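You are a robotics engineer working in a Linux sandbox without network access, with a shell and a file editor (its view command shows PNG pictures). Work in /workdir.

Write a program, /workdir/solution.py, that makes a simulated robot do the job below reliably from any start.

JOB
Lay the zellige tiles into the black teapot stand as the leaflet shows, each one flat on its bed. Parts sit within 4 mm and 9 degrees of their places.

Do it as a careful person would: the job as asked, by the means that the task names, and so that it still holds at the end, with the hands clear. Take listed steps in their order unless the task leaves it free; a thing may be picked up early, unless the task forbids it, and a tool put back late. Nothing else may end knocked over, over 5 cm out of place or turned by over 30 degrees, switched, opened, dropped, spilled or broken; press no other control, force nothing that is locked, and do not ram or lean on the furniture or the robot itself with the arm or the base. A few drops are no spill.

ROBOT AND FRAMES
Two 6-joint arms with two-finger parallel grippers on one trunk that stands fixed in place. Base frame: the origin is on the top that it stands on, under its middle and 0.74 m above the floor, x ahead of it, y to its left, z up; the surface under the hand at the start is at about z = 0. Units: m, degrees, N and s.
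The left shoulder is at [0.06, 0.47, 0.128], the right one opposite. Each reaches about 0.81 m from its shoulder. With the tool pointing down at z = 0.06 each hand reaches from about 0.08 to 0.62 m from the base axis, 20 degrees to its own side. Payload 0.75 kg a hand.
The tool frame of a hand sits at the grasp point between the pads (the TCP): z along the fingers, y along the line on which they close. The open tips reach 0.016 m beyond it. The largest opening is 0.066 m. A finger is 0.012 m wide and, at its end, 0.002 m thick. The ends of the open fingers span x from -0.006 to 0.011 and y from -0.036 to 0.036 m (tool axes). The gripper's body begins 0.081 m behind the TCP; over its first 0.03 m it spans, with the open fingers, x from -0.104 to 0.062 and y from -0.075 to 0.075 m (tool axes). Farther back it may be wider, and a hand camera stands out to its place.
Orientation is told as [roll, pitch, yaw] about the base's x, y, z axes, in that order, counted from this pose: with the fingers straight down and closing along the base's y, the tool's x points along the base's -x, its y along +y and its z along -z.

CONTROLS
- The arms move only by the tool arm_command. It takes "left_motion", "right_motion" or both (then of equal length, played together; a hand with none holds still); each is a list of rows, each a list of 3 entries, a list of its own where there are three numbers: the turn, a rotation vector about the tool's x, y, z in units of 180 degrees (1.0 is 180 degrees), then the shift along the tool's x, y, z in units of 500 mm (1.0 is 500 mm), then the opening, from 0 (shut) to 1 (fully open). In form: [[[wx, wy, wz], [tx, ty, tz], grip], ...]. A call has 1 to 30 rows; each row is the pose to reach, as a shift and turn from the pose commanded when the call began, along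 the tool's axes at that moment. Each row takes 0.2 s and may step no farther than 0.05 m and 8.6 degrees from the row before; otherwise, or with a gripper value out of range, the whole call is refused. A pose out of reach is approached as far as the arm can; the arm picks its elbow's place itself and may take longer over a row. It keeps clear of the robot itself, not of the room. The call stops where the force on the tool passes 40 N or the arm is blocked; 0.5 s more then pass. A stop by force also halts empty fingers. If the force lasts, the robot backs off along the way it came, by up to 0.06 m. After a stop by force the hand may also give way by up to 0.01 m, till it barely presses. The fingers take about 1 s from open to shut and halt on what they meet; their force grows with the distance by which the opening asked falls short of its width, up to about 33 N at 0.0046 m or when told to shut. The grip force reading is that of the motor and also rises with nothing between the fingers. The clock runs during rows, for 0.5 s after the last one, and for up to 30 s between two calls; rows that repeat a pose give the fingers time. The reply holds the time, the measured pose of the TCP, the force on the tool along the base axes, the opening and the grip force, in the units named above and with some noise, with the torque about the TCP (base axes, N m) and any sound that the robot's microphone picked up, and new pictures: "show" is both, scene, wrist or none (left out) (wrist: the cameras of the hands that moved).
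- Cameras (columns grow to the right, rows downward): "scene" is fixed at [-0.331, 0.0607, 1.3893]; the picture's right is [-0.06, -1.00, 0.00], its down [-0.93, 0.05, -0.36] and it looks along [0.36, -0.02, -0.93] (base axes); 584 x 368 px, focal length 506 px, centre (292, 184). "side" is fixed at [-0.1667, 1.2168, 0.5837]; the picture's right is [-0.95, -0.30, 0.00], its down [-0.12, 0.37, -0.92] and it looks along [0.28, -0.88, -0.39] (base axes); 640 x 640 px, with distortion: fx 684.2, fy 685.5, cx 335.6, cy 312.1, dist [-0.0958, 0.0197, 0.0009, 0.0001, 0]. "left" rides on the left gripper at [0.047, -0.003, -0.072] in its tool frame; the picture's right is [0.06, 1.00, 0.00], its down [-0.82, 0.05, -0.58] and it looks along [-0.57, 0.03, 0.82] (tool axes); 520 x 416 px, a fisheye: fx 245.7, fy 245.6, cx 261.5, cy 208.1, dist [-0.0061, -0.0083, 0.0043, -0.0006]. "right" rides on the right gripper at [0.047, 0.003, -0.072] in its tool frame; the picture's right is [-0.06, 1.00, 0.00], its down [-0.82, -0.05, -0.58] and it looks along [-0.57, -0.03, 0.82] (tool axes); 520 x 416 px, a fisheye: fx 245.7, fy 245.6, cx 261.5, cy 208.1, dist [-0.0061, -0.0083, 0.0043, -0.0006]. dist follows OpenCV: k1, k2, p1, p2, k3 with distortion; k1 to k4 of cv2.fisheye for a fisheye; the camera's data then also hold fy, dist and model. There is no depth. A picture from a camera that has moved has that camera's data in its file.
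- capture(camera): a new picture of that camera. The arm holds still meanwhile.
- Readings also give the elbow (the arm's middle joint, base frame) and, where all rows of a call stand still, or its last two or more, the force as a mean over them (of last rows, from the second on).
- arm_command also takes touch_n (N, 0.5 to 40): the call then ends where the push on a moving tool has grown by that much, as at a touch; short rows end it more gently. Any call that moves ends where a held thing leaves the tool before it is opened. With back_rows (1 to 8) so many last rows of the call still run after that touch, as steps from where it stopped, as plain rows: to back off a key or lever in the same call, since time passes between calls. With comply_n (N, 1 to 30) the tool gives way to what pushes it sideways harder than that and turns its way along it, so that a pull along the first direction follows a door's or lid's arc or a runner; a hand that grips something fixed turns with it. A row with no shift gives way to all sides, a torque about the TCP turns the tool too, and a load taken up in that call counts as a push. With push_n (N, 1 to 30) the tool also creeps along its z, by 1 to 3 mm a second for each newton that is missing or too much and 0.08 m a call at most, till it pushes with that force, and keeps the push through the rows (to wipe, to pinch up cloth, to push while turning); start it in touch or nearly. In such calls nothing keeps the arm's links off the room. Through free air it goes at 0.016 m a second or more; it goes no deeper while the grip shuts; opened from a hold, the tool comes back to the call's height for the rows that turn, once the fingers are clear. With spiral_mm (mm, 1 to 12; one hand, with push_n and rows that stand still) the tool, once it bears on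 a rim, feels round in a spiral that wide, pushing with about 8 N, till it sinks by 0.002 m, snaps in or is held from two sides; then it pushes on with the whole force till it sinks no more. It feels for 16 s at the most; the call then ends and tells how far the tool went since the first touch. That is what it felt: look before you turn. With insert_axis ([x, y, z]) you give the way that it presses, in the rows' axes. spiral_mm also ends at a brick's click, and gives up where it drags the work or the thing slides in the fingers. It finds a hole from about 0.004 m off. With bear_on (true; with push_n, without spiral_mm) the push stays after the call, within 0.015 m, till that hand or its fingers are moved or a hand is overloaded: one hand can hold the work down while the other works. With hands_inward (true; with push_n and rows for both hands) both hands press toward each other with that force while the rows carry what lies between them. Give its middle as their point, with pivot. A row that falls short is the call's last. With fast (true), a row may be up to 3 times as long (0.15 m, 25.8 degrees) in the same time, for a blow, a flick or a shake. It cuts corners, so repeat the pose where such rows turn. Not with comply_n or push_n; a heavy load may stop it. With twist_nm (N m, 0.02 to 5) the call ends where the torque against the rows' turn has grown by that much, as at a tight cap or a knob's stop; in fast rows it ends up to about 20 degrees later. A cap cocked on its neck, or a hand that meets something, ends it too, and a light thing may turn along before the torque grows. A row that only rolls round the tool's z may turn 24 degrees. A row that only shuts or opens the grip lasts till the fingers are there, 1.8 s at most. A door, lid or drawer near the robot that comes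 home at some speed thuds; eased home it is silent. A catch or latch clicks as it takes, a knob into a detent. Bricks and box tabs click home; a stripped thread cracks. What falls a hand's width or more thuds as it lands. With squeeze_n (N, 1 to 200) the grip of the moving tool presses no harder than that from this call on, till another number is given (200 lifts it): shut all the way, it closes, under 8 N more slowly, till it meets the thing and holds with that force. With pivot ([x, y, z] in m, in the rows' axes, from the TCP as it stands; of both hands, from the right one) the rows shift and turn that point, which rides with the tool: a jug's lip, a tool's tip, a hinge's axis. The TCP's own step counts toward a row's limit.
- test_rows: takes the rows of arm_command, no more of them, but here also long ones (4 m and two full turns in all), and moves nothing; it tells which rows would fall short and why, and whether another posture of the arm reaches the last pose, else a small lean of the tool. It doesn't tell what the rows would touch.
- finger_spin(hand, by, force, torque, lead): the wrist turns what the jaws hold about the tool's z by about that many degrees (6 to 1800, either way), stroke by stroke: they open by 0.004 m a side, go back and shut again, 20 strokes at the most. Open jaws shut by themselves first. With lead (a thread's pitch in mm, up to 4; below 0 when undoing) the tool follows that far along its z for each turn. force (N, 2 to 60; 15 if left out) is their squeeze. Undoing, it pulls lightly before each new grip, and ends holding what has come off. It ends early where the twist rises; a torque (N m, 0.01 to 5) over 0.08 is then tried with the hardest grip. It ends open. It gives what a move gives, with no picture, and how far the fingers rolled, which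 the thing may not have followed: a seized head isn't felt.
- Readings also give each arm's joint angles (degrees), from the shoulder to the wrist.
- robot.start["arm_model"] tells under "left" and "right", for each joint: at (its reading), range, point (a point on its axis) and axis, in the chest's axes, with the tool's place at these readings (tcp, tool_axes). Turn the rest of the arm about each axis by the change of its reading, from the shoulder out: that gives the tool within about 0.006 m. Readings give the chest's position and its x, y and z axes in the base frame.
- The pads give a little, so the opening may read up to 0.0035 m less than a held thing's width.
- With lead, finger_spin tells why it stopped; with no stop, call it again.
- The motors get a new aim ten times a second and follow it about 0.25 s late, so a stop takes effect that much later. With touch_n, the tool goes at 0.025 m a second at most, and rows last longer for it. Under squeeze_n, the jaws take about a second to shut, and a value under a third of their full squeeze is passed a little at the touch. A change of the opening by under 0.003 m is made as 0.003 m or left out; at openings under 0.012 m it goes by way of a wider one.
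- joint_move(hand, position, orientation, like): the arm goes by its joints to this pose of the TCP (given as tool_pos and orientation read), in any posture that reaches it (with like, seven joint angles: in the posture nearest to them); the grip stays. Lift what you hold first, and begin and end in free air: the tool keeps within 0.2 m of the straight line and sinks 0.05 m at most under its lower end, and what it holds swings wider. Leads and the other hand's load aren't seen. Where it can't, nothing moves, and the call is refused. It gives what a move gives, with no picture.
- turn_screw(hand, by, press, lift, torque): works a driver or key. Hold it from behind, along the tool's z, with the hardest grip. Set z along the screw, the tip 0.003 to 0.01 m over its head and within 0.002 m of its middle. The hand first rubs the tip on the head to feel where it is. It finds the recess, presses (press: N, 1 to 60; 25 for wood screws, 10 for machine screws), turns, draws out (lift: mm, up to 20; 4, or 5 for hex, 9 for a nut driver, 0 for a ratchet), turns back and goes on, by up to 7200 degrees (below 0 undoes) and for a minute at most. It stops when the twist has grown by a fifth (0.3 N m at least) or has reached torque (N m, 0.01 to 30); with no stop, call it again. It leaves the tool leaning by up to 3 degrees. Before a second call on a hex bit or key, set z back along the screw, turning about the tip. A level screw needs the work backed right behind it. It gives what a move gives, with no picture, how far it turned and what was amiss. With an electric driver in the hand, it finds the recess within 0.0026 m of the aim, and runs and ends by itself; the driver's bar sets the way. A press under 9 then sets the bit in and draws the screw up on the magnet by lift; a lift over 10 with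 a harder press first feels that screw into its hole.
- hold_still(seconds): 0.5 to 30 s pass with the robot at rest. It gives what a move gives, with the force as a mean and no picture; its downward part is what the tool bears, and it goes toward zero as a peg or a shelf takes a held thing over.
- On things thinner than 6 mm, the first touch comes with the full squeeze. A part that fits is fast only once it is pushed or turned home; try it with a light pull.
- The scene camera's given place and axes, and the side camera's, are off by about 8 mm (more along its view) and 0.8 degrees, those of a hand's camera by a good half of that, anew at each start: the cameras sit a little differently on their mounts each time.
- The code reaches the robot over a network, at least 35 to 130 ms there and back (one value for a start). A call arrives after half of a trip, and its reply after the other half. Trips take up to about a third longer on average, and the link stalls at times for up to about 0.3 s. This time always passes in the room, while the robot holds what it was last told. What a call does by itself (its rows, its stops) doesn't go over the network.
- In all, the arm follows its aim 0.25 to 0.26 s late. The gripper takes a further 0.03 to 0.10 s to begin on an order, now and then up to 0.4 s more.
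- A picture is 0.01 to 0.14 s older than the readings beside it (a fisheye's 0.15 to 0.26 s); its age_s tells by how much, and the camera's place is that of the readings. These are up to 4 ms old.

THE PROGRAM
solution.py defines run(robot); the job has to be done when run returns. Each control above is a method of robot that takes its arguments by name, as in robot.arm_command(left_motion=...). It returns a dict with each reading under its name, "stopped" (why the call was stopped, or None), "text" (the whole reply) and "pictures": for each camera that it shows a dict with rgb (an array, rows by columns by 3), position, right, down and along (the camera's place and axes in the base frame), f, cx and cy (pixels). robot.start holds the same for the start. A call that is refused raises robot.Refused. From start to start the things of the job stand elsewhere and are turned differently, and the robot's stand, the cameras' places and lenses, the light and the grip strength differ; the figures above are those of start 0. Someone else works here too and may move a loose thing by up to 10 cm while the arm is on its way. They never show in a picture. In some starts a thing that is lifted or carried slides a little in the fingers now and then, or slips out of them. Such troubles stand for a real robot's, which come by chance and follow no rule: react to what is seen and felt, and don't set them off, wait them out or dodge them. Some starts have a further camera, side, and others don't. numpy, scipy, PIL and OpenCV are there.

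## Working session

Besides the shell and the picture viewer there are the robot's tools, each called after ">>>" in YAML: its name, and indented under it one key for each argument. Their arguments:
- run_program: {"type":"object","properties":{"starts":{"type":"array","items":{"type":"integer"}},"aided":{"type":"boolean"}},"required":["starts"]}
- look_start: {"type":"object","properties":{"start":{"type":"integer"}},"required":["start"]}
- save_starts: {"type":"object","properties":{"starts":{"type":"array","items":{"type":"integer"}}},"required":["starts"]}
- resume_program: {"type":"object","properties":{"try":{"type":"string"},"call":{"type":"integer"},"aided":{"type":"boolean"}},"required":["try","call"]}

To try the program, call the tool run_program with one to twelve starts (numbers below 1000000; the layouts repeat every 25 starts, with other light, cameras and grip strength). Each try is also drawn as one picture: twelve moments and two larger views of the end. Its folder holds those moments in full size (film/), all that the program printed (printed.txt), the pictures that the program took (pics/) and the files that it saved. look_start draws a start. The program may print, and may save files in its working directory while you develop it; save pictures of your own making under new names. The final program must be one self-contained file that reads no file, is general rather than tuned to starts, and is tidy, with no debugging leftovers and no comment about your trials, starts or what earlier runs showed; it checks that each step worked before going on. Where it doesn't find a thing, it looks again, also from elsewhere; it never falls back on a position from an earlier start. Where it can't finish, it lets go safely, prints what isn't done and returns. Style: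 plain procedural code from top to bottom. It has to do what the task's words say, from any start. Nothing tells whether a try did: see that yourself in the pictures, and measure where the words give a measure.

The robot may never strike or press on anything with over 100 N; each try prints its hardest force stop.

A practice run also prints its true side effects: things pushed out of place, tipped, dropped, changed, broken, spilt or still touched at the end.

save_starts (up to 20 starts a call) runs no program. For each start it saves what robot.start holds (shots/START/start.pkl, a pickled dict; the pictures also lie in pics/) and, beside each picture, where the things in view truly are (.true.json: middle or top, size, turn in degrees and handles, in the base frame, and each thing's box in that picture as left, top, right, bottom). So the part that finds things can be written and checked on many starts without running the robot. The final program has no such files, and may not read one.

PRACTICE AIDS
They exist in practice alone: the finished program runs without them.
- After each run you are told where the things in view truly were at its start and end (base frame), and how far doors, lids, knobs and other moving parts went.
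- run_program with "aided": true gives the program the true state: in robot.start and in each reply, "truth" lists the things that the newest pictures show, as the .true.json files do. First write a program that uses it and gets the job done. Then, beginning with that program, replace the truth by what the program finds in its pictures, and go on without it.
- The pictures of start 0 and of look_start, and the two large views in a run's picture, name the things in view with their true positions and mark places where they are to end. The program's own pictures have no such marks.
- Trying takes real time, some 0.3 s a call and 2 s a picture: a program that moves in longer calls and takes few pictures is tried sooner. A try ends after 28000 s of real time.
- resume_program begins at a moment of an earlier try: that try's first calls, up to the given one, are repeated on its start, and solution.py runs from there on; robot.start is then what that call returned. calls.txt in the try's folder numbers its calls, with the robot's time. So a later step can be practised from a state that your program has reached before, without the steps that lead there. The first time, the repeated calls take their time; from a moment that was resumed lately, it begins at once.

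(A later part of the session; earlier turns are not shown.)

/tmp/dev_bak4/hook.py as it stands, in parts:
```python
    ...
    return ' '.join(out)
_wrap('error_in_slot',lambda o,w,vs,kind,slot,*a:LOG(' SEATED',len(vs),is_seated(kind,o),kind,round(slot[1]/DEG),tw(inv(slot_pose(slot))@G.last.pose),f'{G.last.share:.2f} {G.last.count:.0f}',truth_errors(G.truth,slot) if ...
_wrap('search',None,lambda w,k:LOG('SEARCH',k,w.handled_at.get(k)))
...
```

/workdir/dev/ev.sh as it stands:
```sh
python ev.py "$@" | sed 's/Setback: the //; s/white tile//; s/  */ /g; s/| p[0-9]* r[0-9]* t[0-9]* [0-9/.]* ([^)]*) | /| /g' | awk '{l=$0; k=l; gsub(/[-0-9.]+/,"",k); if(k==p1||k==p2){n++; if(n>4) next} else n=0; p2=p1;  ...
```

>>> run_program:
  starts: [100,101,102,103,104,105,106,107,108,109,110,111]
  aided: true

```text
start 100: the program ran to its end; ended at 932 s after 624 calls; force stops 0; side effects: none; picture: runs/029_start100/film.png
truly, at the start (base frame, m): teapot stand middle [0.285, 0.0, 0.013], turned -90.0 degrees; star tile middle [0.438, -0.078, 0.008], turned -84.0 degrees; petal tile middle [0.34, 0.157, 0.008], turned 12.0 degrees; diamond tile middle [0.329, 0.442, 0.008], turned -155.0 degrees; diamond tile middle [0.04, 0.104, 0.008], turned 96.0 degrees; petal tile middle [0.236, 0.194, 0.008], turned 142.0 degrees; diamond tile middle [0.433, -0.165, 0.008], turned 39.0 degrees; diamond tile middle [0.351, -0.266, 0.008], turned 125.0 degrees; diamond tile middle [0.476, 0.373, 0.008], turned -34.0 degrees; petal tile middle [0.294, -0.392, 0.008], turned 74.0 degrees; diamond tile middle [0.429, 0.135, 0.008], turned -133.0 degrees; petal tile middle [0.404, 0.241, 0.008], turned 132.0 degrees; diamond tile middle [0.138, -0.065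, 0.008], turned 19.0 degrees; diamond tile middle [0.387, -0.335, 0.008], turned 129.0 degrees; petal tile middle [0.162, -0.373, 0.008], turned -113.0 degrees; petal tile middle [0.152, -0.313, 0.008], turned -15.0 degrees
truly, at the end (base frame, m): teapot stand middle [0.285, 0.0, 0.013], turned -90.0 degrees; star tile middle [0.286, 0.0, 0.025], turned -90.0 degrees; petal tile middle [0.329, 0.018, 0.025], turned 23.0 degrees; diamond tile middle [0.244, 0.041, 0.025], turned 136.0 degrees; diamond tile middle [0.326, -0.041, 0.025], turned 135.0 degrees; petal tile middle [0.304, 0.043, 0.025], turned 67.0 degrees; diamond tile middle [0.226, 0.0, 0.025], turned 0.0 degrees; diamond tile middle [0.284, -0.059, 0.025], turned 89.0 degrees; diamond tile middle [0.327, 0.042, 0.025], turned -136.0 degrees; petal tile middle [0.328, -0.018, 0.025], turned -23.0 degrees; diamond tile middle [0.343, 0.0, 0.025], turned 0.0 degrees; petal tile middle [0.267, 0.044, 0.025], turned 113.0 degrees; diamond tile middle [0.286, 0.059, 0.025], turned 92.0 degrees; diamond tile middle [0.245, -0.041, 0.025], turned -136.0 degrees; petal tile middle [0.267, -0.043, 0.025], turned -113.0 degrees; petal tile middle [0.242, -0.019, 0.025], turned -158.0 degrees
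laid 17 cpu 36 setbacks 2

start 101: the program ran to its end; ended at 1076 s after 735 calls; force stops 0; side effects: none; picture: runs/029_start101/film.png
truly, at the start (base frame, m): teapot stand middle [0.29, -0.035, 0.013], turned -86.0 degrees; star tile middle [0.108, -0.058, 0.008], turned 139.0 degrees; petal tile middle [0.2, 0.226, 0.008], turned -172.0 degrees; diamond tile middle [0.384, 0.498, 0.008], turned -40.0 degrees; diamond tile middle [0.237, 0.445, 0.008], turned 57.0 degrees; petal tile middle [0.404, 0.144, 0.008], turned 86.0 degrees; diamond tile middle [0.421, -0.266, 0.008], turned 13.0 degrees; diamond tile middle [0.312, -0.335, 0.008], turned -171.0 degrees; diamond tile middle [0.333, 0.144, 0.008], turned 5.0 degrees; petal tile middle [0.225, -0.282, 0.008], turned 123.0 degrees; diamond tile middle [0.217, 0.159, 0.008], turned -11.0 degrees; petal tile middle [0.35, 0.277, 0.008], turned 117.0 degrees; diamond tile middle [0.14, -0.277, 0.008], turned 19.0 degrees; diamond tile middle [0.339, -0.27, 0.008], turned -37.0 degrees; petal tile middle [0.435, -0.343, 0.008], turned -32.0 degrees; petal tile middle [0.452, -0.472, 0.008], turned 176.0 degrees
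truly, at the end (base frame, m): teapot stand middle [0.29, -0.035, 0.013], turned -86.0 degrees; star tile middle [0.291, -0.035, 0.025], turned 94.0 degrees; petal tile middle [0.269, 0.008, 0.025], turned 115.0 degrees; diamond tile middle [0.287, 0.021, 0.025], turned -86.0 degrees; diamond tile middle [0.245, 0.003, 0.025], turned -41.0 degrees; petal tile middle [0.246, -0.02, 0.025], turned 161.0 degrees; diamond tile middle [0.349, -0.031, 0.025], turned 4.0 degrees; diamond tile middle [0.253, -0.079, 0.025], turned -132.0 degrees; diamond tile middle [0.231, -0.038, 0.025], turned 5.0 degrees; petal tile middle [0.335, -0.052, 0.025], turned -19.0 degrees; diamond tile middle [0.336, -0.076, 0.025], turned -41.0 degrees; petal tile middle [0.309, -0.078, 0.025], turned -64.0 degrees; diamond tile middle [0.293, -0.094, 0.025], turned 94.0 degrees; diamond tile middle [0.33, 0.009, 0.025], turned 47.0 degrees; petal tile middle [0.306, 0.01, 0.025], turned 72.0 degrees; petal tile middle [0.248, -0.057, 0.025], turned -155.0 degrees
laid 17 cpu 38 setbacks 3

start 102: the program ran to its end; ended at 926 s after 631 calls; force stops 0; side effects: none; picture: runs/029_start102/film.png
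truly, at the start (base frame, m): teapot stand middle [0.285, 0.0, 0.013], turned -90.0 degrees; star tile middle [0.276, -0.221, 0.008], turned 91.0 degrees; petal tile middle [0.298, 0.162, 0.008], turned 24.0 degrees; diamond tile middle [0.168, -0.141, 0.008], turned -8.0 degrees; diamond tile middle [0.199, 0.322, 0.008], turned -31.0 degrees; petal tile middle [0.179, 0.145, 0.008], turned 50.0 degrees; diamond tile middle [0.432, -0.436, 0.008], turned -158.0 degrees; diamond tile middle [0.228, -0.33, 0.008], turned -127.0 degrees; diamond tile middle [0.338, 0.364, 0.008], turned 74.0 degrees; petal tile middle [0.092, -0.102, 0.008], turned -69.0 degrees; diamond tile middle [0.432, -0.007, 0.008], turned -132.0 degrees; petal tile middle [0.16, 0.241, 0.008], turned -154.0 degrees; diamond tile middle [0.388, -0.206, 0.008], turned -68.0 degrees; diamond tile middle [0.294, -0.348, 0.008], turned -113.0 degrees; petal tile middle [0.354, -0.135, 0.008], turned -16.0 degrees; petal tile middle [0.323, -0.505, 0.008], turned -150.0 degrees
truly, at the end (base frame, m): teapot stand middle [0.285, 0.0, 0.013], turned -90.0 degrees; star tile middle [0.285, 0.0, 0.025], turned 136.0 degrees; petal tile middle [0.329, 0.018, 0.025], turned 23.0 degrees; diamond tile middle [0.343, 0.0, 0.025], turned 0.0 degrees; diamond tile middle [0.244, 0.041, 0.025], turned -45.0 degrees; petal tile middle [0.241, 0.019, 0.025], turned 158.0 degrees; diamond tile middle [0.245, -0.041, 0.025], turned -135.0 degrees; diamond tile middle [0.226, 0.001, 0.025], turned -180.0 degrees; diamond tile middle [0.285, 0.059, 0.025], turned 90.0 degrees; petal tile middle [0.267, -0.043, 0.025], turned -113.0 degrees; diamond tile middle [0.327, 0.042, 0.025], turned -135.0 degrees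; petal tile middle [0.267, 0.043, 0.025], turned 113.0 degrees; diamond tile middle [0.326, -0.043, 0.025], turned -45.0 degrees; diamond tile middle [0.285, -0.06, 0.025], turned -90.0 degrees; petal tile middle [0.328, -0.018, 0.025], turned -22.0 degrees; petal tile middle [0.241, -0.018, 0.025], turned -157.0 degrees
laid 17 cpu 35 setbacks 1

start 103: the program ran to its end; ended at 1014 s after 698 calls; force stops 0; side effects: none; picture: runs/029_start103/film.png
truly, at the start (base frame, m): teapot stand middle [0.33, 0.022, 0.013], turned -159.0 degrees; star tile middle [0.134, -0.244, 0.008], turned -1.0 degrees; petal tile middle [0.097, 0.136, 0.008], turned 89.0 degrees; diamond tile middle [0.396, 0.252, 0.008], turned 109.0 degrees; diamond tile middle [0.369, 0.421, 0.008], turned -130.0 degrees; petal tile middle [0.457, 0.256, 0.008], turned -156.0 degrees; diamond tile middle [0.443, -0.306, 0.008], turned 67.0 degrees; diamond tile middle [0.152, -0.083, 0.008], turned -15.0 degrees; diamond tile middle [0.232, 0.22, 0.008], turned 94.0 degrees; petal tile middle [0.186, -0.165, 0.008], turned -176.0 degrees; diamond tile middle [0.374, 0.495, 0.008], turned -122.0 degrees; petal tile middle [0.266, 0.35, 0.008], turned 81.0 degrees; diamond tile middle [0.446, -0.149, 0.008], turned 19.0 degrees; diamond tile middle [0.403, -0.475, 0.008], turned 144.0 degrees; petal tile middle [0.52, -0.206, 0.008], turned 40.0 degrees; petal tile middle [0.219, -0.286, 0.008], turned 36.0 degrees
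truly, at the end (base frame, m): teapot stand middle [0.33, 0.022, 0.013], turned -159.0 degrees; star tile middle [0.329, 0.023, 0.025], turned -23.0 degrees; petal tile middle [0.363, 0.055, 0.025], turned 43.0 degrees; diamond tile middle [0.353, 0.075, 0.025], turned 66.0 degrees; diamond tile middle [0.384, 0.043, 0.025], turned -158.0 degrees; petal tile middle [0.33, 0.071, 0.025], turned 88.0 degrees; diamond tile middle [0.306, -0.03, 0.025], turned 66.0 degrees; diamond tile middle [0.35, -0.033, 0.025], turned -69.0 degrees; diamond tile middle [0.309, 0.077, 0.025], turned 111.0 degrees; petal tile middle [0.329, -0.024, 0.025], turned -91.0 degrees; diamond tile middle [0.276, 0.046, 0.025], turned 156.0 degrees; petal tile middle [0.296, 0.057, 0.025], turned 134.0 degrees; diamond tile middle [0.383, -0.003, 0.025], turned -22.0 degrees; diamond tile middle [0.275, 0.001, 0.025], turned -159.0 degrees; petal tile middle [0.378, 0.022, 0.025], turned 0.0 degrees; petal tile middle [0.295, -0.012, 0.025], turned -137.0 degrees
laid 17 cpu 40 setbacks 3

start 104: the program ran to its end; ended at 930 s after 625 calls; force stops 0; side effects: none; picture: runs/029_start104/film.png
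truly, at the start (base frame, m): teapot stand middle [0.285, 0.1, 0.013], turned -90.0 degrees; star tile middle [0.137, -0.053, 0.008], turned 5.0 degrees; petal tile middle [0.267, 0.279, 0.008], turned 21.0 degrees; diamond tile middle [0.373, 0.578, 0.008], turned 118.0 degrees; diamond tile middle [0.553, 0.5, 0.008], turned 53.0 degrees; petal tile middle [0.057, 0.131, 0.008], turned 104.0 degrees; diamond tile middle [0.336, -0.303, 0.008], turned 67.0 degrees; diamond tile middle [0.45, -0.266, 0.008], turned -85.0 degrees; diamond tile middle [0.376, 0.256, 0.008], turned -140.0 degrees; petal tile middle [0.458, -0.175, 0.008], turned 44.0 degrees; diamond tile middle [0.169, 0.378, 0.008], turned -169.0 degrees; petal tile middle [0.215, 0.605, 0.008], turned 150.0 degrees; diamond tile middle [0.366, -0.158, 0.008], turned 52.0 degrees; diamond tile middle [0.061, -0.123, 0.008], turned 94.0 degrees; petal tile middle [0.282, -0.21, 0.008], turned -147.0 degrees; petal tile middle [0.235, -0.124, 0.008], turned -41.0 degrees
truly, at the end (base frame, m): teapot stand middle [0.285, 0.1, 0.013], turned -90.0 degrees; star tile middle [0.284, 0.1, 0.025], turned 1.0 degrees; petal tile middle [0.304, 0.057, 0.025], turned -67.0 degrees; diamond tile middle [0.285, 0.157, 0.025], turned 86.0 degrees; diamond tile middle [0.326, 0.06, 0.025], turned -44.0 degrees; petal tile middle [0.241, 0.12, 0.025], turned 158.0 degrees; diamond tile middle [0.286, 0.042, 0.025], turned 89.0 degrees; diamond tile middle [0.242, 0.057, 0.025], turned -135.0 degrees; diamond tile middle [0.244, 0.142, 0.025], turned 136.0 degrees; petal tile middle [0.302, 0.144, 0.025], turned 63.0 degrees; diamond tile middle [0.169, 0.378, 0.008], turned -169.0 degrees; petal tile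 middle [0.266, 0.145, 0.025], turned 112.0 degrees; diamond tile middle [0.226, 0.1, 0.025], turned 3.0 degrees; diamond tile middle [0.339, 0.103, 0.025], turned 180.0 degrees; petal tile middle [0.266, 0.057, 0.025], turned -112.0 degrees; petal tile middle [0.326, 0.121, 0.025], turned 22.0 degrees
^^^
  File "solution.py", line 1556, in set_right
    by_edges = error_in_slot(world, views, kind, slot, lenient=True) if in_slot and tilt_of(error) < 15 * DEG else None
               ~~~~~~~~~~~~~^^^^^^^^^^^^^^^^^^^^^^^^^^^^^^^^^^^^^^^^
  File "solution.py", line 1712, in g
    if post: post(o,*a,**k)
             ~~~~^^^^^^^^^^
TypeError: <lambda>() got an unexpected keyword argument 'lenient'

laid 15 cpu 40 setbacks 1

start 105: the program ran to its end; ended at 1037 s after 696 calls; force stops 0; side effects: none; picture: runs/029_start105/film.png
truly, at the start (base frame, m): teapot stand middle [0.257, 0.133, 0.013], turned -86.0 degrees; star tile middle [0.047, -0.268, 0.008], turned 65.0 degrees; petal tile middle [0.358, 0.598, 0.008], turned 150.0 degrees; diamond tile middle [0.403, -0.022, 0.008], turned 164.0 degrees; diamond tile middle [0.413, 0.196, 0.008], turned 89.0 degrees; petal tile middle [0.061, 0.132, 0.008], turned 65.0 degrees; diamond tile middle [0.37, -0.178, 0.008], turned 62.0 degrees; diamond tile middle [0.432, -0.279, 0.008], turned -171.0 degrees; diamond tile middle [0.162, 0.287, 0.008], turned -23.0 degrees; petal tile middle [0.176, -0.304, 0.008], turned 150.0 degrees; diamond tile middle [0.416, 0.117, 0.008], turned 2.0 degrees; petal tile middle [0.486, 0.519, 0.008], turned -44.0 degrees; diamond tile middle [0.445, -0.151, 0.008], turned -16.0 degrees; diamond tile middle [0.243, -0.163, 0.008], turned -130.0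 degrees; petal tile middle [0.175, -0.048, 0.008], turned -87.0 degrees; petal tile middle [0.287, -0.082, 0.008], turned -85.0 degrees
truly, at the end (base frame, m): teapot stand middle [0.257, 0.133, 0.013], turned -86.0 degrees; star tile middle [0.256, 0.133, 0.025], turned -41.0 degrees; petal tile middle [0.236, 0.175, 0.025], turned 116.0 degrees; diamond tile middle [0.313, 0.137, 0.025], turned -175.0 degrees; diamond tile middle [0.261, 0.073, 0.025], turned 92.0 degrees; petal tile middle [0.272, 0.178, 0.025], turned 70.0 degrees; diamond tile middle [0.254, 0.192, 0.025], turned 93.0 degrees; diamond tile middle [0.218, 0.088, 0.025], turned -132.0 degrees; diamond tile middle [0.213, 0.172, 0.025], turned -41.0 degrees; petal tile middle [0.241, 0.088, 0.025], turned -108.0 degrees; diamond tile middle [0.301, 0.093, 0.025], turned -41.0 degrees; petal tile middle [0.277, 0.091, 0.025], turned -64.0 degrees; diamond tile middle [0.198, 0.129, 0.025], turned -177.0 degrees; diamond tile middle [0.295, 0.178, 0.025], turned -133.0 degrees; petal tile middle [0.301, 0.119, 0.025], turned -18.0 degrees; petal tile middle [0.299, 0.155, 0.025], turned 26.0 degrees
laid 17 cpu 41 setbacks 2

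start 106: the program ran to its end; ended at 1040 s after 690 calls; force stops 0; side effects: none; picture: runs/029_start106/film.png
truly, at the start (base frame, m): teapot stand middle [0.29, -0.104, 0.013], turned -91.0 degrees; star tile middle [0.094, -0.18, 0.008], turned 38.0 degrees; petal tile middle [0.287, 0.292, 0.008], turned 104.0 degrees; diamond tile middle [0.116, 0.142, 0.008], turned 78.0 degrees; diamond tile middle [0.466, 0.291, 0.008], turned 115.0 degrees; petal tile middle [0.279, 0.095, 0.008], turned -85.0 degrees; diamond tile middle [0.262, -0.467, 0.008], turned -32.0 degrees; diamond tile middle [0.169, -0.265, 0.008], turned 139.0 degrees; diamond tile middle [0.445, -0.111, 0.008], turned 15.0 degrees; petal tile middle [0.441, -0.48, 0.008], turned -98.0 degrees; diamond tile middle [0.401, 0.187, 0.008], turned 172.0 degrees; petal tile middle [0.104, 0.327, 0.008], turned 108.0 degrees; diamond tile middle [0.354, -0.288, 0.008], turned 148.0 degrees; diamond tile middle [0.103, -0.313, 0.008], turned 94.0 degrees; petal tile middle [0.22, -0.585, 0.008], turned -58.0 degrees; petal tile middle [0.258, -0.32, 0.008], turned 127.0 degrees
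truly, at the end (base frame, m): teapot stand middle [0.29, -0.104, 0.013], turned -91.0 degrees; star tile middle [0.29, -0.105, 0.025], turned 0.0 degrees; petal tile middle [0.273, -0.061, 0.025], turned 112.0 degrees; diamond tile middle [0.331, -0.147, 0.025], turned 135.0 degrees; diamond tile middle [0.249, -0.064, 0.025], turned 135.0 degrees; petal tile middle [0.248, -0.087, 0.025], turned 156.0 degrees; diamond tile middle [0.349, -0.105, 0.025], turned 0.0 degrees; diamond tile middle [0.291, -0.047, 0.025], turned 90.0 degrees; diamond tile middle [0.249, -0.145, 0.025], turned 45.0 degrees; petal tile middle [0.272, -0.147, 0.025], turned -113.0 degrees; diamond tile middle [0.289, -0.164, 0.025], turned 88.0 degrees; petal tile middle [0.307, -0.147, 0.025], turned -68.0 degrees; diamond tile middle [0.332, -0.064, 0.025], turned -135.0 degrees; diamond tile middle [0.231, -0.104, 0.025], turned -1.0 degrees; petal tile middle [0.309, -0.061, 0.025], turned 68.0 degrees; petal tile middle [0.334, -0.086, 0.025], turned 22.0 degrees
laid 17 cpu 39 setbacks 1

start 107: the program ran to its end; ended at 894 s after 637 calls; force stops 0; side effects: none; picture: runs/029_start107/film.png
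truly, at the start (base frame, m): teapot stand middle [0.274, 0.027, 0.013], turned -88.0 degrees; star tile middle [0.301, -0.396, 0.008], turned 147.0 degrees; petal tile middle [0.189, 0.413, 0.008], turned 57.0 degrees; diamond tile middle [0.453, 0.206, 0.008], turned 41.0 degrees; diamond tile middle [0.265, 0.321, 0.008], turned -21.0 degrees; petal tile middle [0.339, 0.53, 0.008], turned -111.0 degrees; diamond tile middle [0.276, -0.511, 0.008], turned -128.0 degrees; diamond tile middle [0.483, -0.413, 0.008], turned -27.0 degrees; diamond tile middle [0.456, 0.309, 0.008], turned -71.0 degrees; petal tile middle [0.199, -0.145, 0.008], turned -30.0 degrees; diamond tile middle [0.383, 0.269, 0.008], turned -134.0 degrees; petal tile middle [0.176, 0.265, 0.008], turned -137.0 degrees; diamond tile middle [0.435, -0.088, 0.008], turned -98.0 degrees; diamond tile middle [0.095, 0.05, 0.008], turned 115.0 degrees; petal tile middle [0.147, -0.326, 0.008], turned 173.0 degrees; petal tile middle [0.42, -0.443, 0.008], turned -85.0 degrees
truly, at the end (base frame, m): teapot stand middle [0.274, 0.027, 0.013], turned -88.0 degrees; star tile middle [0.274, 0.027, 0.025], turned -177.0 degrees; petal tile middle [0.316, 0.047, 0.025], turned 25.0 degrees; diamond tile middle [0.314, 0.071, 0.025], turned 45.0 degrees; diamond tile middle [0.232, 0.067, 0.025], turned -43.0 degrees; petal tile middle [0.229, 0.044, 0.025], turned 160.0 degrees; diamond tile middle [0.276, -0.033, 0.025], turned -87.0 degrees; diamond tile middle [0.217, 0.024, 0.025], turned 3.0 degrees; diamond tile middle [0.272, 0.084, 0.025], turned -88.0 degrees; petal tile middle [0.257, -0.019, 0.025], turned -110.0 degrees; diamond tile middle [0.332, 0.029, 0.025], turned -177.0 degrees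; petal tile middle [0.294, -0.016, 0.025], turned -65.0 degrees; diamond tile middle [0.234, -0.018, 0.025], turned -133.0 degrees; diamond tile middle [0.318, -0.014, 0.025], turned 138.0 degrees; petal tile middle [0.317, 0.01, 0.025], turned -20.0 degrees; petal tile middle [0.231, 0.006, 0.025], turned -156.0 degrees
laid 17 cpu 35 setbacks 2

start 108: the program ran to its end; ended at 980 s after 704 calls; force stops 0; side effects: none; picture: runs/029_start108/film.png
truly, at the start (base frame, m): teapot stand middle [0.285, -0.1, 0.013], turned -90.0 degrees; star tile middle [0.233, -0.443, 0.008], turned 175.0 degrees; petal tile middle [0.062, 0.247, 0.008], turned 136.0 degrees; diamond tile middle [0.34, 0.104, 0.008], turned 173.0 degrees; diamond tile middle [0.262, -0.278, 0.008], turned 58.0 degrees; petal tile middle [0.225, 0.084, 0.008], turned 174.0 degrees; diamond tile middle [0.195, -0.332, 0.008], turned -97.0 degrees; diamond tile middle [0.476, -0.484, 0.008], turned -172.0 degrees; diamond tile middle [0.475, 0.162, 0.008], turned -101.0 degrees; petal tile middle [0.191, -0.565, 0.008], turned -114.0 degrees; diamond tile middle [0.284, 0.166, 0.008], turned -76.0 degrees; petal tile middle [0.189, 0.149, 0.008], turned -168.0 degrees; diamond tile middle [0.245, -0.349, 0.008], turned 98.0 degrees; diamond tile middle [0.042, -0.321, 0.008], turned -82.0 degrees; petal tile middle [0.442, -0.268, 0.008], turned -152.0 degrees; petal tile middle [0.435, -0.326, 0.008], turned -172.0 degrees
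truly, at the end (base frame, m): teapot stand middle [0.285, -0.1, 0.013], turned -90.0 degrees; star tile middle [0.286, -0.1, 0.025], turned -90.0 degrees; petal tile middle [0.267, -0.057, 0.025], turned 113.0 degrees; diamond tile middle [0.227, -0.098, 0.025], turned -179.0 degrees; diamond tile middle [0.285, -0.041, 0.025], turned 89.0 degrees; petal tile middle [0.243, -0.08, 0.025], turned 156.0 degrees; diamond tile middle [0.286, -0.158, 0.025], turned -90.0 degrees; diamond tile middle [0.244, -0.14, 0.025], turned -134.0 degrees; diamond tile middle [0.343, -0.101, 0.025], turned -179.0 degrees; petal tile middle [0.329, -0.119, 0.025], turned -21.0 degrees; diamond tile middle [0.244, -0.057, 0.025], turned -45.0 degrees; petal tile middle [0.303, -0.143, 0.025], turned -68.0 degrees; diamond tile middle [0.327, -0.057, 0.025], turned 45.0 degrees; diamond tile middle [0.327, -0.14, 0.025], turned -44.0 degrees; petal tile middle [0.267, -0.145, 0.025], turned -112.0 degrees; petal tile middle [0.329, -0.082, 0.025], turned 23.0 degrees
laid 17 cpu 39 setbacks 6

start 109: the program ran to its end; ended at 979 s after 673 calls; force stops 0; side effects: none; picture: runs/029_start109/film.png
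truly, at the start (base frame, m): teapot stand middle [0.285, 0.1, 0.013], turned -90.0 degrees; star tile middle [0.144, -0.149, 0.008], turned 141.0 degrees; petal tile middle [0.377, 0.601, 0.008], turned -104.0 degrees; diamond tile middle [0.127, 0.161, 0.008], turned -41.0 degrees; diamond tile middle [0.308, 0.248, 0.008], turned -131.0 degrees; petal tile middle [0.387, 0.27, 0.008], turned -140.0 degrees; diamond tile middle [0.332, -0.364, 0.008], turned 164.0 degrees; diamond tile middle [0.464, 0.183, 0.008], turned -16.0 degrees; diamond tile middle [0.131, 0.303, 0.008], turned -56.0 degrees; petal tile middle [0.244, -0.087, 0.008], turned -118.0 degrees; diamond tile middle [0.565, 0.45, 0.008], turned -98.0 degrees; petal tile middle [0.416, 0.347, 0.008], turned -167.0 degrees; diamond tile middle [0.35, -0.045, 0.008], turned -9.0 degrees; diamond tile middle [0.26, -0.269, 0.008], turned 86.0 degrees; petal tile middle [0.087, -0.243, 0.008], turned 138.0 degrees; petal tile middle [0.333, -0.287, 0.008], turned -147.0 degrees
truly, at the end (base frame, m): teapot stand middle [0.285, 0.1, 0.013], turned -90.0 degrees; star tile middle [0.285, 0.1, 0.025], turned 135.0 degrees; petal tile middle [0.242, 0.083, 0.025], turned -158.0 degrees; diamond tile middle [0.326, 0.058, 0.025], turned -44.0 degrees; diamond tile middle [0.244, 0.143, 0.025], turned 135.0 degrees; petal tile middle [0.243, 0.12, 0.025], turned 158.0 degrees; diamond tile middle [0.285, 0.043, 0.025], turned -90.0 degrees; diamond tile middle [0.328, 0.142, 0.025], turned 45.0 degrees; diamond tile middle [0.284, 0.158, 0.025], turned -90.0 degrees; petal tile middle [0.267, 0.057, 0.025], turned -113.0 degrees; diamond tile middle [0.343, 0.099, 0.025], turned -179.0 degrees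; petal tile middle [0.266, 0.145, 0.025], turned 113.0 degrees; diamond tile middle [0.224, 0.101, 0.025], turned 0.0 degrees; diamond tile middle [0.243, 0.057, 0.025], turned 45.0 degrees; petal tile middle [0.301, 0.144, 0.025], turned 68.0 degrees; petal tile middle [0.329, 0.118, 0.025], turned 22.0 degrees
laid 17 cpu 37 setbacks 1

start 110: the program ran to its end; ended at 1238 s after 838 calls; force stops 0; side effects: none; picture: runs/029_start110/film.png
truly, at the start (base frame, m): teapot stand middle [0.221, 0.127, 0.013], turned 112.0 degrees; star tile middle [0.183, -0.076, 0.008], turned -90.0 degrees; petal tile middle [0.306, 0.325, 0.008], turned -10.0 degrees; diamond tile middle [0.169, 0.558, 0.008], turned -177.0 degrees; diamond tile middle [0.091, 0.334, 0.008], turned -175.0 degrees; petal tile middle [0.328, 0.458, 0.008], turned 56.0 degrees; diamond tile middle [0.247, -0.182, 0.008], turned 30.0 degrees; diamond tile middle [0.321, -0.086, 0.008], turned -90.0 degrees; diamond tile middle [0.492, 0.484, 0.008], turned 80.0 degrees; petal tile middle [0.275, -0.263, 0.008], turned -27.0 degrees; diamond tile middle [0.191, 0.419, 0.008], turned -175.0 degrees; petal tile middle [0.265, 0.641, 0.008], turned 77.0 degrees; diamond tile middle [0.331, -0.205, 0.008], turned 169.0 degrees; diamond tile middle [0.185, -0.337, 0.008], turned -97.0 degrees; petal tile middle [0.397, 0.004, 0.008], turned -180.0 degrees; petal tile middle [0.11, -0.189, 0.008], turned -37.0 degrees
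truly, at the end (base frame, m): teapot stand middle [0.221, 0.127, 0.013], turned 112.0 degrees; star tile middle [0.222, 0.127, 0.025], turned -70.0 degrees; petal tile middle [0.254, 0.092, 0.025], turned -46.0 degrees; diamond tile middle [0.2, 0.182, 0.025], turned 111.0 degrees; diamond tile middle [0.277, 0.148, 0.025], turned -158.0 degrees; petal tile middle [0.269, 0.125, 0.025], turned -1.0 degrees; diamond tile middle [0.166, 0.106, 0.025], turned 21.0 degrees; diamond tile middle [0.243, 0.071, 0.025], turned 111.0 degrees; diamond tile middle [0.276, 0.103, 0.025], turned -23.0 degrees; petal tile middle [0.174, 0.129, 0.025], turned 179.0 degrees; diamond tile middle [0.168, 0.151, 0.025], turned 158.0 degrees; petal tile middle [0.187, 0.094, 0.025], turned -137.0 degrees; diamond tile middle [0.198, 0.072, 0.025], turned -113.0 degrees; diamond tile middle [0.245, 0.179, 0.025], turned 65.0 degrees; petal tile middle [0.221, 0.174, 0.025], turned 89.0 degrees; petal tile middle [0.188, 0.162, 0.025], turned 134.0 degrees
laid 17 cpu 50 setbacks 5

start 111: the program ran to its end; ended at 827 s after 586 calls; force stops 0; side effects: none; picture: runs/029_start111/film.png
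truly, at the start (base frame, m): teapot stand middle [0.31, -0.029, 0.013], turned -95.0 degrees; star tile middle [0.444, -0.214, 0.008], turned -172.0 degrees; petal tile middle [0.299, 0.231, 0.008], turned -130.0 degrees; diamond tile middle [0.404, 0.328, 0.008], turned -32.0 degrees; diamond tile middle [0.142, -0.041, 0.008], turned -125.0 degrees; petal tile middle [0.267, 0.435, 0.008], turned -65.0 degrees; diamond tile middle [0.575, -0.323, 0.008], turned -147.0 degrees; diamond tile middle [0.043, -0.17, 0.008], turned 167.0 degrees; diamond tile middle [0.31, 0.371, 0.008], turned 23.0 degrees; petal tile middle [0.204, -0.189, 0.008], turned 174.0 degrees; diamond tile middle [0.454, 0.145, 0.008], turned -73.0 degrees; petal tile middle [0.454, 0.483, 0.008], turned -145.0 degrees; diamond tile middle [0.408, -0.398, 0.008], turned -10.0 degrees; diamond tile middle [0.123, -0.244, 0.008], turned 31.0 degrees; petal tile middle [0.32, -0.368, 0.008], turned -85.0 degrees; petal tile middle [0.287, -0.204, 0.008], turned -83.0 degrees
truly, at the end (base frame, m): teapot stand middle [0.31, -0.029, 0.013], turned -95.0 degrees; star tile middle [0.31, -0.03, 0.025], turned 175.0 degrees; petal tile middle [0.355, -0.015, 0.025], turned 18.0 degrees; diamond tile middle [0.315, 0.029, 0.025], turned -95.0 degrees; diamond tile middle [0.367, -0.033, 0.025], turned 175.0 degrees; petal tile middle [0.268, -0.008, 0.025], turned 153.0 degrees; diamond tile middle [0.25, -0.025, 0.025], turned 175.0 degrees; diamond tile middle [0.348, -0.074, 0.025], turned 130.0 degrees; diamond tile middle [0.271, 0.015, 0.025], turned -50.0 degrees; petal tile middle [0.35, -0.051, 0.025], turned -27.0 degrees; diamond tile middle [0.355, 0.009, 0.025], turned -139.0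 degrees; petal tile middle [0.294, 0.015, 0.025], turned 108.0 degrees; diamond tile middle [0.265, -0.067, 0.025], turned 39.0 degrees; diamond tile middle [0.305, -0.088, 0.025], turned 86.0 degrees; petal tile middle [0.288, -0.071, 0.025], turned -117.0 degrees; petal tile middle [0.265, -0.045, 0.025], turned -163.0 degrees
laid 17 cpu 33 setbacks 1
```

```bash
cd /workdir/dev; sed -i "s/_wrap('error_in_slot',lambda o,w,vs,kind,slot,\*a:/_wrap('error_in_slot',lambda o,w,vs,kind,slot,*a,**k:/" hook.py; grep -c "slot,\*a,\*\*k" hook.py; sh ev.sh '029_*' | cut -c1-420; cat ev.py
```

```text
1
== 029_start100

 !c480 does not seem to be seated.
 !c624 All tiles are laid and seated.
== 029_start101

 !c456 is not where it was.
 !c556 does not seem to be seated.
 !c735 All tiles are laid and seated.
== 029_start102

 !c631 All tiles are laid and seated.
== 029_start103

 !c366 green tile sits badly in the fingers.
 !c660 does not seem to be seated.
 !c698 All tiles are laid and seated.
== 029_start104

 !c600 does not seem to be seated. TRACEBACK | p131 r54 t6 2012/0.68 (T0 e1)
== 029_start105

 !c90 star tile is not where it was.
 !c696 All tiles are laid and seated.
== 029_start106

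 !c690 All tiles are laid and seated.
== 029_start107

 !c102 blue tile is not where it was.
 !c637 All tiles are laid and seated.
== 029_start108

 !c359 right arm has no clear way.
 !c364 right arm has no clear way.
 !c369 right arm has no clear way.
 !c374 right arm has no clear way.
 !c532 is not where it was.
 !c704 All tiles are laid and seated.
== 029_start109

 !c673 All tiles are laid and seated.
== 029_start110

 !c637 left arm has no clear way.
 !c676 left arm has no clear way.
 !c714 left arm has no clear way.
 !c752 left arm has no clear way.
 !c838 All tiles are laid and seated.
== 029_start111

 !c586 All tiles are laid and seated.
import glob,re,sys
for d in sorted(sum((glob.glob('/workdir/runs/'+p) for p in sys.argv[1:]),[])):
    print('==',d[14:]); best=None; pic=0; line=''
    def flush():
        global best,line
        if best: line+=' | '+best[1]; best=None
    for l in open(d+'/log.txt').read().split('\n'):
        m=re.match(r'  pic (\d+)',l)
        if m: flush(); pic=int(m.group(1))
        m=re.match(r'   stray \w+ \[(.*?)\] r (\d+) tilt (\d+) score (-?\d+) share (\S+) ?(.*)',l)
        if m:
            v=max(int(m.group(4)),0)*float(m.group(5)); t=re.search(r'err \[(.*?)\] tilt (\d+)',m.group(6))
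            s=f'p{pic} r{m.group(2)} t{m.group(3)} {m.group(4)}/{m.group(5)}'+(f' (T{t.group(2)} e{max(abs(float(x)) for x in t.group(1).split()):.0f})' if t else '')
            if best is None or v>best[0]: best=(v,s)
            continue
        if l.startswith('INJECT'): flush(); print(line); line=l.replace('INJECT ','INJ ')
        elif l.startswith('FETCH'): flush(); line+=' F['+re.sub(r'(left|right) cost |open \d+ | at .*','',l[6:])+']'
        elif l.startswith('PRESS'): flush(); line+=' '+re.sub(r' +',' ',l)
        elif l.startswith(' put_down') and 'F[' in line[-50:]: line+=' o'+l.split()[-1]
        elif l.startswith('PRINT') and 'injected' not in l: flush(); line+='\n    !c'+re.sub(r'stopped in row.*left the tool.*','SLIP',l[11:])[:75]
        elif 'Traceback' in l: line+=' TRACEBACK'
    flush(); print(line)
```

```bash
cd /workdir/runs; for s in 100 101 103 104; do echo == $s; grep -n -B7 -A14 "does not seem to be seated" 029_start$s/log.txt | grep -v "settle z" | cut -c1-220; done
```

```text
== 100
364-   held d [-0.  -0.   0.  -0.  -0.   0.1] 0.78 n6 tile [288.  -55.5  44.6]
365-   stand d [-0.  -0.2  0.  -0.1  0.   0.1] 0.7 268
368-  pic 102 call 480 t=711 right tips [287.4 -58.6  59. ] open 65.6
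369-   stand d [-0.1 -0.  -0.2 -0.2 -0.   0.1] 0.74 558
370- SEATED 1 False white 270 [-1.   0.1 -0.1  0.  -0.1 -1.6] 0.60 56 d(0.5,-1.0,-1d,z25,t0)
371:PRINT call 480 Setback: the white tile does not seem to be seated.
372-RECOVER right opening 0.0656
373-  pic 103 call 487 t=720 right tips [287.9   2.4 128. ] open 65.6
374-   look_at_stand [288.    2.5   0.    0.    0.    0.3] 0.75 804
375-SEARCH white [ 0.3 -0.1]
376- rescue white [288.2 -56.1]
377-  pic 104 call 490 t=722 right tips [288.1 -56.1 158.1] open 65.6
378-  pic 105 call 493 t=727 right tips [288.1 -56.3 160.2] open 65.6
379-  pic 106 call 496 t=730 right tips [264.7  22.5  89.4] open 65.6
380-  pic 107 call 499 t=734 right tips [208.4 -80.3  92.7] open 65.6
381-  pic 108 call 502 t=739 right tips [ 312.9 -133.    91.3] open 65.6
382-  pic 109 call 505 t=744 right tips [368.5 -33.4  88.8] open 65.6
383- SEATED 6 False white 0 [-1.4 -0.6 -1.1 -0.  -0.5  2.6] 0.05 16 
384- SEATED 6 False white 180 [ 0.7  2.9 -0.5  0.1 -0.6 -0.4] 0.15 44 
385- SEATED 6 True white 270 [ 1.  -1.3 -0.4  2.2 -0.1 -0.5] 0.92 353 d(0.5,-1.0,-1d,z25,t0)
== 101
375-   held d [-0.1  0.1 -0.  -0.  -0.1 -0.1] 0.95 n6 tile [235.4 -40.8  41.4]
376-   stand d [-0.2 -0.1 -0.3  0.2 -0.1  0.1] 0.73 250
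379-  pic 106 call 556 t=814 left tips [231.5 -38.6  55.2] open 65.4
380-   stand d [ 0.  -0.1 -0.1 -0.2  0.2  0.5] 0.78 592
381- SEATED 1 False white 180 [-0.3 -0.2 -0.2  0.  -0.1  0.7] 0.59 53 d(0.6,-1.1,1d,z25,t0)
382:PRINT call 556 Setback: the white tile does not seem to be seated.
383-RECOVER left opening 0.0654
384-  pic 107 call 563 t=822 left tips [284.1 -19.8 131.8] open 65.4
385-   look_at_stand [292.2 -39.4   0.    0.    0.    2.6] 0.78 823
386-SEARCH white [ 0.2 -0. ]
387- rescue white [234.  -41.5]
388-  pic 108 call 568 t=832 right tips [233.9 -39.9 164.1] open 65.4
389-  pic 109 call 571 t=836 right tips [234.5 -38.4 158.5] open 65.4
390-  pic 110 call 574 t=839 right tips [200.9  32.8  89. ] open 65.4
391-  pic 111 call 577 t=843 right tips [159.4 -72.   92. ] open 65.4
392-  pic 112 call 580 t=848 right tips [ 266.5 -118.8   90.6] open 65.4
393-  pic 113 call 583 t=852 right tips [311.3 -10.4  90.8] open 65.4
394- SEATED 6 False white 0 [-0.2 -2.2 -0.1 -0.1  0.   0.2] 0.08 19 
395- SEATED 6 True white 180 [ 1.5 -1.1 -0.2  0.9  0.1  1.2] 0.90 350 d(0.6,-1.1,1d,z25,t0)
396- SEATED 6 False white 270 [ 2.6 -0.8 -1.1 -0.3 -0.4  0.5] 0.11 27 
== 103
490-   held d [ 0.2 -0.1 -0.   0.  -0.   0.4] 0.86 n6 tile [384.6  -6.6  47.1]
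491-   stand d [-0.3 -0.1  0.1 -0.1  0.   0.1] 0.61 276
494-  pic 134 call 660 t=958 right tips [384.2  -6.8  61.4] open 65.5
495-   stand d [ 0.3 -0.2 -0.1 -0.1  0.1  0.5] 0.64 499
496- SEATED 1 False white 315 [-1.5 -0.3 -0.3  0.  -0.   0.8] 0.67 62 d(0.1,-1.3,2d,z25,t0)
497:PRINT call 660 Setback: the white tile does not seem to be seated.
498-RECOVER right opening 0.0655
499-  pic 135 call 667 t=966 right tips [321.9  -0.6 131.1] open 65.5
500-   look_at_stand [331.2  18.5   0.    0.    0.   20.8] 0.73 758
501-SEARCH white [ 0.4 -0. ]
502- rescue white [384.2  -6.4]
503-  pic 136 call 670 t=968 right tips [366.  -39.7 164.6] open 65.5
504-  pic 137 call 673 t=972 right tips [360.5 -39.6 159.1] open 65.5
505-  pic 138 call 676 t=975 right tips [340.7  23.5  90.8] open 65.5
506-  pic 139 call 679 t=980 right tips [304.4 -20.3  89.9] open 65.5
507-  pic 140 call 682 t=984 right tips [398.5 -86.9  89.3] open 65.5
508-  pic 141 call 685 t=988 right tips [425.8 -38.9  90.3] open 65.5
509- SEATED 6 True white 315 [ 1.  -0.9 -0.2 -0.1  0.   1.2] 0.92 279 d(0.1,-1.3,2d,z25,t0)
510- rescue -> True
511-  pic 142 call 690 t=1000 left tips [329.7  17.9 129. ] open 65.5
== 104
449-   held d [-0.1  0.1  0.   0.1  0.2  0.2] 0.77 n6 tile [342.8 102.2  45.8]
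450-   stand d [ 0.  -0.3  0.   0.3 -0.   0.2] 0.61 278
453-  pic 124 call 600 t=899 left tips [334.9 105.7  58.6] open 65.3
454-   stand d [-0.7  0.3 -0.3 -0.1 -0.5 -0.8] 0.62 310
455- SEATED 1 False white 0 [ 0.6  1.4 -0.2 -0.  -0.  -0.5] 0.50 33 d(-4.5,3.0,0d,z25,t0)
456:PRINT call 600 Setback: the white tile does not seem to be seated.
457-RECOVER left opening 0.0653
458-  pic 125 call 607 t=907 left tips [282.5 103.7 129.6] open 65.3
459-   look_at_stand [284.1 100.6   0.    0.    0.   -0. ] 0.7 708
460-SEARCH white [0.3 0.1]
461- rescue white [342.9 101.9]
462-  pic 126 call 610 t=909 left tips [340.9 103.5 157.4] open 65.3
463-  pic 127 call 613 t=914 left tips [343.4 102.9 158.7] open 65.3
464-  pic 128 call 616 t=917 left tips [424.8  92.1  87.5] open 65.3
465-  pic 129 call 619 t=921 left tips [352.9 183.7  91. ] open 65.3
466-  pic 130 call 622 t=926 left tips [262.4 111.7  90. ] open 65.3
467-  pic 131 call 625 t=930 left tips [332.1  21.2  87.9] open 65.3
468- SEATED 6 False white 0 [-4.2  3.6 -0.5 -2.   0.3  0.1] 0.78 284 d(-4.5,3.0,0d,z25,t0)
469- SEATED 6 False white 45 [-2.6 -0.4 -1.  -0.2  1.4  0.5] 0.16 61 
470-   stray white [338.5 102.6  25.6] r 54 tilt 6 score 2012 share 0.68 truth diam err [ 0.4 -1.   0.6] tilt 0
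```

```bash
cd /workdir/runs; for s in 108 110; do echo == $s; grep -n -B3 -A3 "no clear way" 029_start$s/log.txt | grep -v "settle z" | cut -c1-220; done; grep -n -B8 -A10 "sits badly" 029_start103/log.txt | cut -c1-200
```

```text
== 108
246-  NOTE call 357 right hand would fall short row 19 (row 19: the arm would meet the robot's body; short by 0.005 m and 2.0 degrees; no clear posture reaches the last pose from here; it 
247-  NOTE call 358 right hand would fall short row 23 (row 23: the arm would meet the robot's body; short by 0.004 m and 0.0 degrees; no clear posture reaches the last pose from here; it 
248-  NOTE call 359 right hand would fall short row 27 (row 27: the arm would meet the robot's body; short by 0.004 m and 0.0 degrees; no clear posture reaches the last pose from here; it 
249:PRINT call 359 Setback: the right arm has no clear way.
250-PLAN green right cost 5.9 [ 199.  -563.8   15.8] yaw -113 w 22 pitch 0 lean 0 direct True room 2
251-  NOTE call 360 right hand would fall short row 18 (row 18: the arm would meet the robot's body; short by 0.006 m and 2.0 degrees; no clear posture reaches the last pose from here; it 
252-  NOTE call 361 right hand would fall short row 19 (row 19: the arm would meet the robot's body; short by 0.006 m and 1.0 degrees; no clear posture reaches the last pose from here; it 
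253-  NOTE call 362 right hand would fall short row 22 (row 22: the arm would meet the robot's body; short by 0.005 m and 1.0 degrees; no clear posture reaches the last pose from here; it 
254-  NOTE call 363 right hand would fall short row 26 (row 26: the arm would meet the robot's body; short by 0.004 m and 0.0 degrees; no clear posture reaches the last pose from here; it 
255-  NOTE call 364 right hand would fall short row 30 (row 30: the arm would meet the robot's body; short by 0.005 m and 0.0 degrees; no clear posture reaches the last pose from here; it 
256:PRINT call 364 Setback: the right arm has no clear way.
257-PLAN green right cost 11.5 [ 199.  -563.8   15.8] yaw -113 w 22 pitch 10 lean 0 direct True room 3
258-  NOTE call 365 right hand would fall short row 15 (row 15: the arm would meet the robot's body; short by 0.005 m and 2.0 degrees; no clear posture reaches the last pose from here; it 
259-  NOTE call 366 right hand would fall short row 17 (row 17: the arm would meet the robot's body; short by 0.004 m and 2.0 degrees; no clear posture reaches the last pose from here; it 
260-  NOTE call 367 right hand would fall short row 19 (row 19: the arm would meet the robot's body; short by 0.005 m and 2.0 degrees; no clear posture reaches the last pose from here; it 
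261-  NOTE call 368 right hand would fall short row 21 (row 21: the arm would meet the robot's body; short by 0.004 m and 0.0 degrees; no clear posture reaches the last pose from here; it 
262-  NOTE call 369 right hand would fall short row 25 (row 25: the arm would meet the robot's body; short by 0.004 m and 0.0 degrees; no clear posture reaches the last pose from here; it 
263:PRINT call 369 Setback: the right arm has no clear way.
264-PLAN green right cost 11.5 [ 199.  -563.8   15.8] yaw -113 w 22 pitch 10 lean 0 direct True room 3
265-  NOTE call 370 right hand would fall short row 15 (row 15: the arm would meet the robot's body; short by 0.006 m and 2.0 degrees; no clear posture reaches the last pose from here; it 
266-  NOTE call 371 right hand would fall short row 18 (row 18: the arm would meet the robot's body; short by 0.005 m and 1.0 degrees; no clear posture reaches the last pose from here; it 
267-  NOTE call 372 right hand would fall short row 19 (row 19: the arm would meet the robot's body; short by 0.006 m and 2.0 degrees; no clear posture reaches the last pose from here; it 
268-  NOTE call 373 right hand would fall short row 22 (row 22: the arm would meet the robot's body; short by 0.006 m and 0.0 degrees; no clear posture reaches the last pose from here; it 
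269-  NOTE call 374 right hand would fall short row 26 (row 26: the arm would meet the robot's body; short by 0.004 m and 0.0 degrees; no clear posture reaches the last pose from here; it 
270:PRINT call 374 Setback: the right arm has no clear way.
271-PLAN green right cost 11.6 [ 199.  -563.8   15.8] yaw -113 w 44 pitch 10 lean 0 direct False room 17
272-  pic 73 call 377 t=528 right tips [ 199.3 -564.    51.3] open 59.9
== 110
479-  NOTE call 635 left hand would fall short row 13 (row 13: the arm would meet the robot's body; short by 0.014 m and 3.0 degrees; no clear posture reaches the last pose from here)
480-  NOTE call 636 left hand would fall short row 18 (row 18: the arm would meet the robot's body; short by 0.014 m and 0.0 degrees; no clear posture reaches the last pose from here)
481-  NOTE call 637 left hand would fall short row 21 (row 21: the arm would meet the robot's body; short by 0.014 m and 0.0 degrees; no clear posture reaches the last pose from here)
482:PRINT call 637 Setback: the left arm has no clear way.
483-RECOVER left opening 0.0653
484-  pic 128 call 644 t=965 left tips [225.2 127.2 129.6] open 42.5
485-   look_at_stand [225.3 127.7   0.    0.    0.   21.3] 0.76 799
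--
522-  NOTE call 674 left hand would fall short row 23 (row 23: the arm would meet the robot's body; short by 0.008 m and 0.0 degrees; no clear posture reaches the last pose from here; it 
523-  NOTE call 675 left hand would fall short row 21 (row 21: the arm would meet the robot's body; short by 0.007 m and 4.0 degrees; no clear posture reaches the last pose from here; it 
524-  NOTE call 676 left hand would fall short row 30 (row 30: the arm would meet the robot's body; short by 0.007 m and 0.0 degrees; no clear posture reaches the last pose from here; it 
525:PRINT call 676 Setback: the left arm has no clear way.
526-RECOVER left opening 0.0661
527-  pic 138 call 682 t=1016 left tips [226.  128.7 128.5] open 43.0
528-   look_at_stand [225.3 127.7   0.    0.    0.   21.3] 0.75 796
--
565-  NOTE call 712 left hand would fall short row 30 (row 30: the arm would meet the robot's body; short by 0.014 m and 1.0 degrees; no clear posture reaches the last pose from here)
566-  NOTE call 713 left hand would fall short row 30 (row 30: the arm would meet the robot's body; short by 0.014 m and 1.0 degrees; no clear posture reaches the last pose from here)
567-  NOTE call 714 left hand would fall short row 29, 30 (row 29: the arm would meet the robot's body; short by 0.007 m and 11.0 degrees; no clear posture reaches the last pose from here
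568:PRINT call 714 Setback: the left arm has no clear way.
569-RECOVER left opening 0.0661
570-  pic 148 call 720 t=1067 left tips [225.7 128.7 130.1] open 43.0
571-   look_at_stand [225.3 127.7   0.    0.    0.   21.3] 0.75 791
--
608-  NOTE call 750 left hand would fall short row 21 (row 21: the arm would meet the robot's body; short by 0.006 m and 0.0 degrees; no clear posture reaches the last pose from here; it 
609-  NOTE call 751 left hand would fall short row 22 (row 22: the arm would meet the robot's body; short by 0.005 m and 3.0 degrees; no clear posture reaches the last pose from here; it 
610-  NOTE call 752 left hand would fall short row 29 (row 29: the arm would meet the robot's body; short by 0.005 m and 0.0 degrees; no clear posture reaches the last pose from here; it 
611:PRINT call 752 Setback: the left arm has no clear way.
612-RECOVER left opening 0.0661
613-  pic 158 call 758 t=1117 left tips [226.  127.9 127.9] open 43.0
614-   look_at_stand [225.3 127.7   0.    0.    0.   21.3] 0.76 795
249-   stand d [-0.3  0.  -0.3  0.1 -0.1 -0.1] 0.66 324
250-    settle z 44.9 True 1 [-0.5 -1.2  2.2  0.1  0.1 -0.3] F [0.8, -1.1, 1.9]
251-    settle z 35.6 True 4 [ 1.  -0.6  1.8 -0.2 -0.4  0.3] F [3.3, -4.5, -1.8]
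252-  pic 75 call 363 t=544 left tips [381.6  17.2  34. ] open 21.2
253-   held d [ 0.   0.3  1.5 -0.1  0.   0.8] 0.60 n6 tile [382.3  17.   42.4]
254-   stand d [-0.2  0.2  0.2 -0.  -0.1 -0. ] 0.64 269
255-    settle z 36.9 True 2 [ 0.2  0.1 -0.2  0.  -0.4  0.1] F [8.2, -10.0, -0.6]
256-  pic 76 call 366 t=547 left tips [377.   17.   37.1] open 21.2
257:PRINT call 366 Setback: the green tile sits badly in the fingers.
258-RECOVER left opening 0.0212
259-  pic 77 call 372 t=556 left tips [331.1  19.6 128. ] open 21.2
260-   look_at_stand [331.2  18.5   0.    0.    0.   20.8] 0.71 493
261- put_down opening 21.2
262- stopover (array([439. , 148.9,   7.6]), 0, 0)
263-    settle z 17.6 True 1 [ 0.1 -0.8  0.3 -0.2 -0.1 -0.5] F [0.8, -0.9, 2.5]
264-    settle z 8.1 True 1 [ 0.   1.1  0.6 -0.  -0.3 -0. ] F [0.4, -1.2, 2.3]
265-  pic 78 call 383 t=576 left tips [331.4  18.4 130.1] open 65.9
266-   look_at_stand [331.2  18.5   0.    0.    0.   20.8] 0.71 657
267-  pic 79 call 386 t=580 left tips [331.4  18.3 129.3] open 65.9
```

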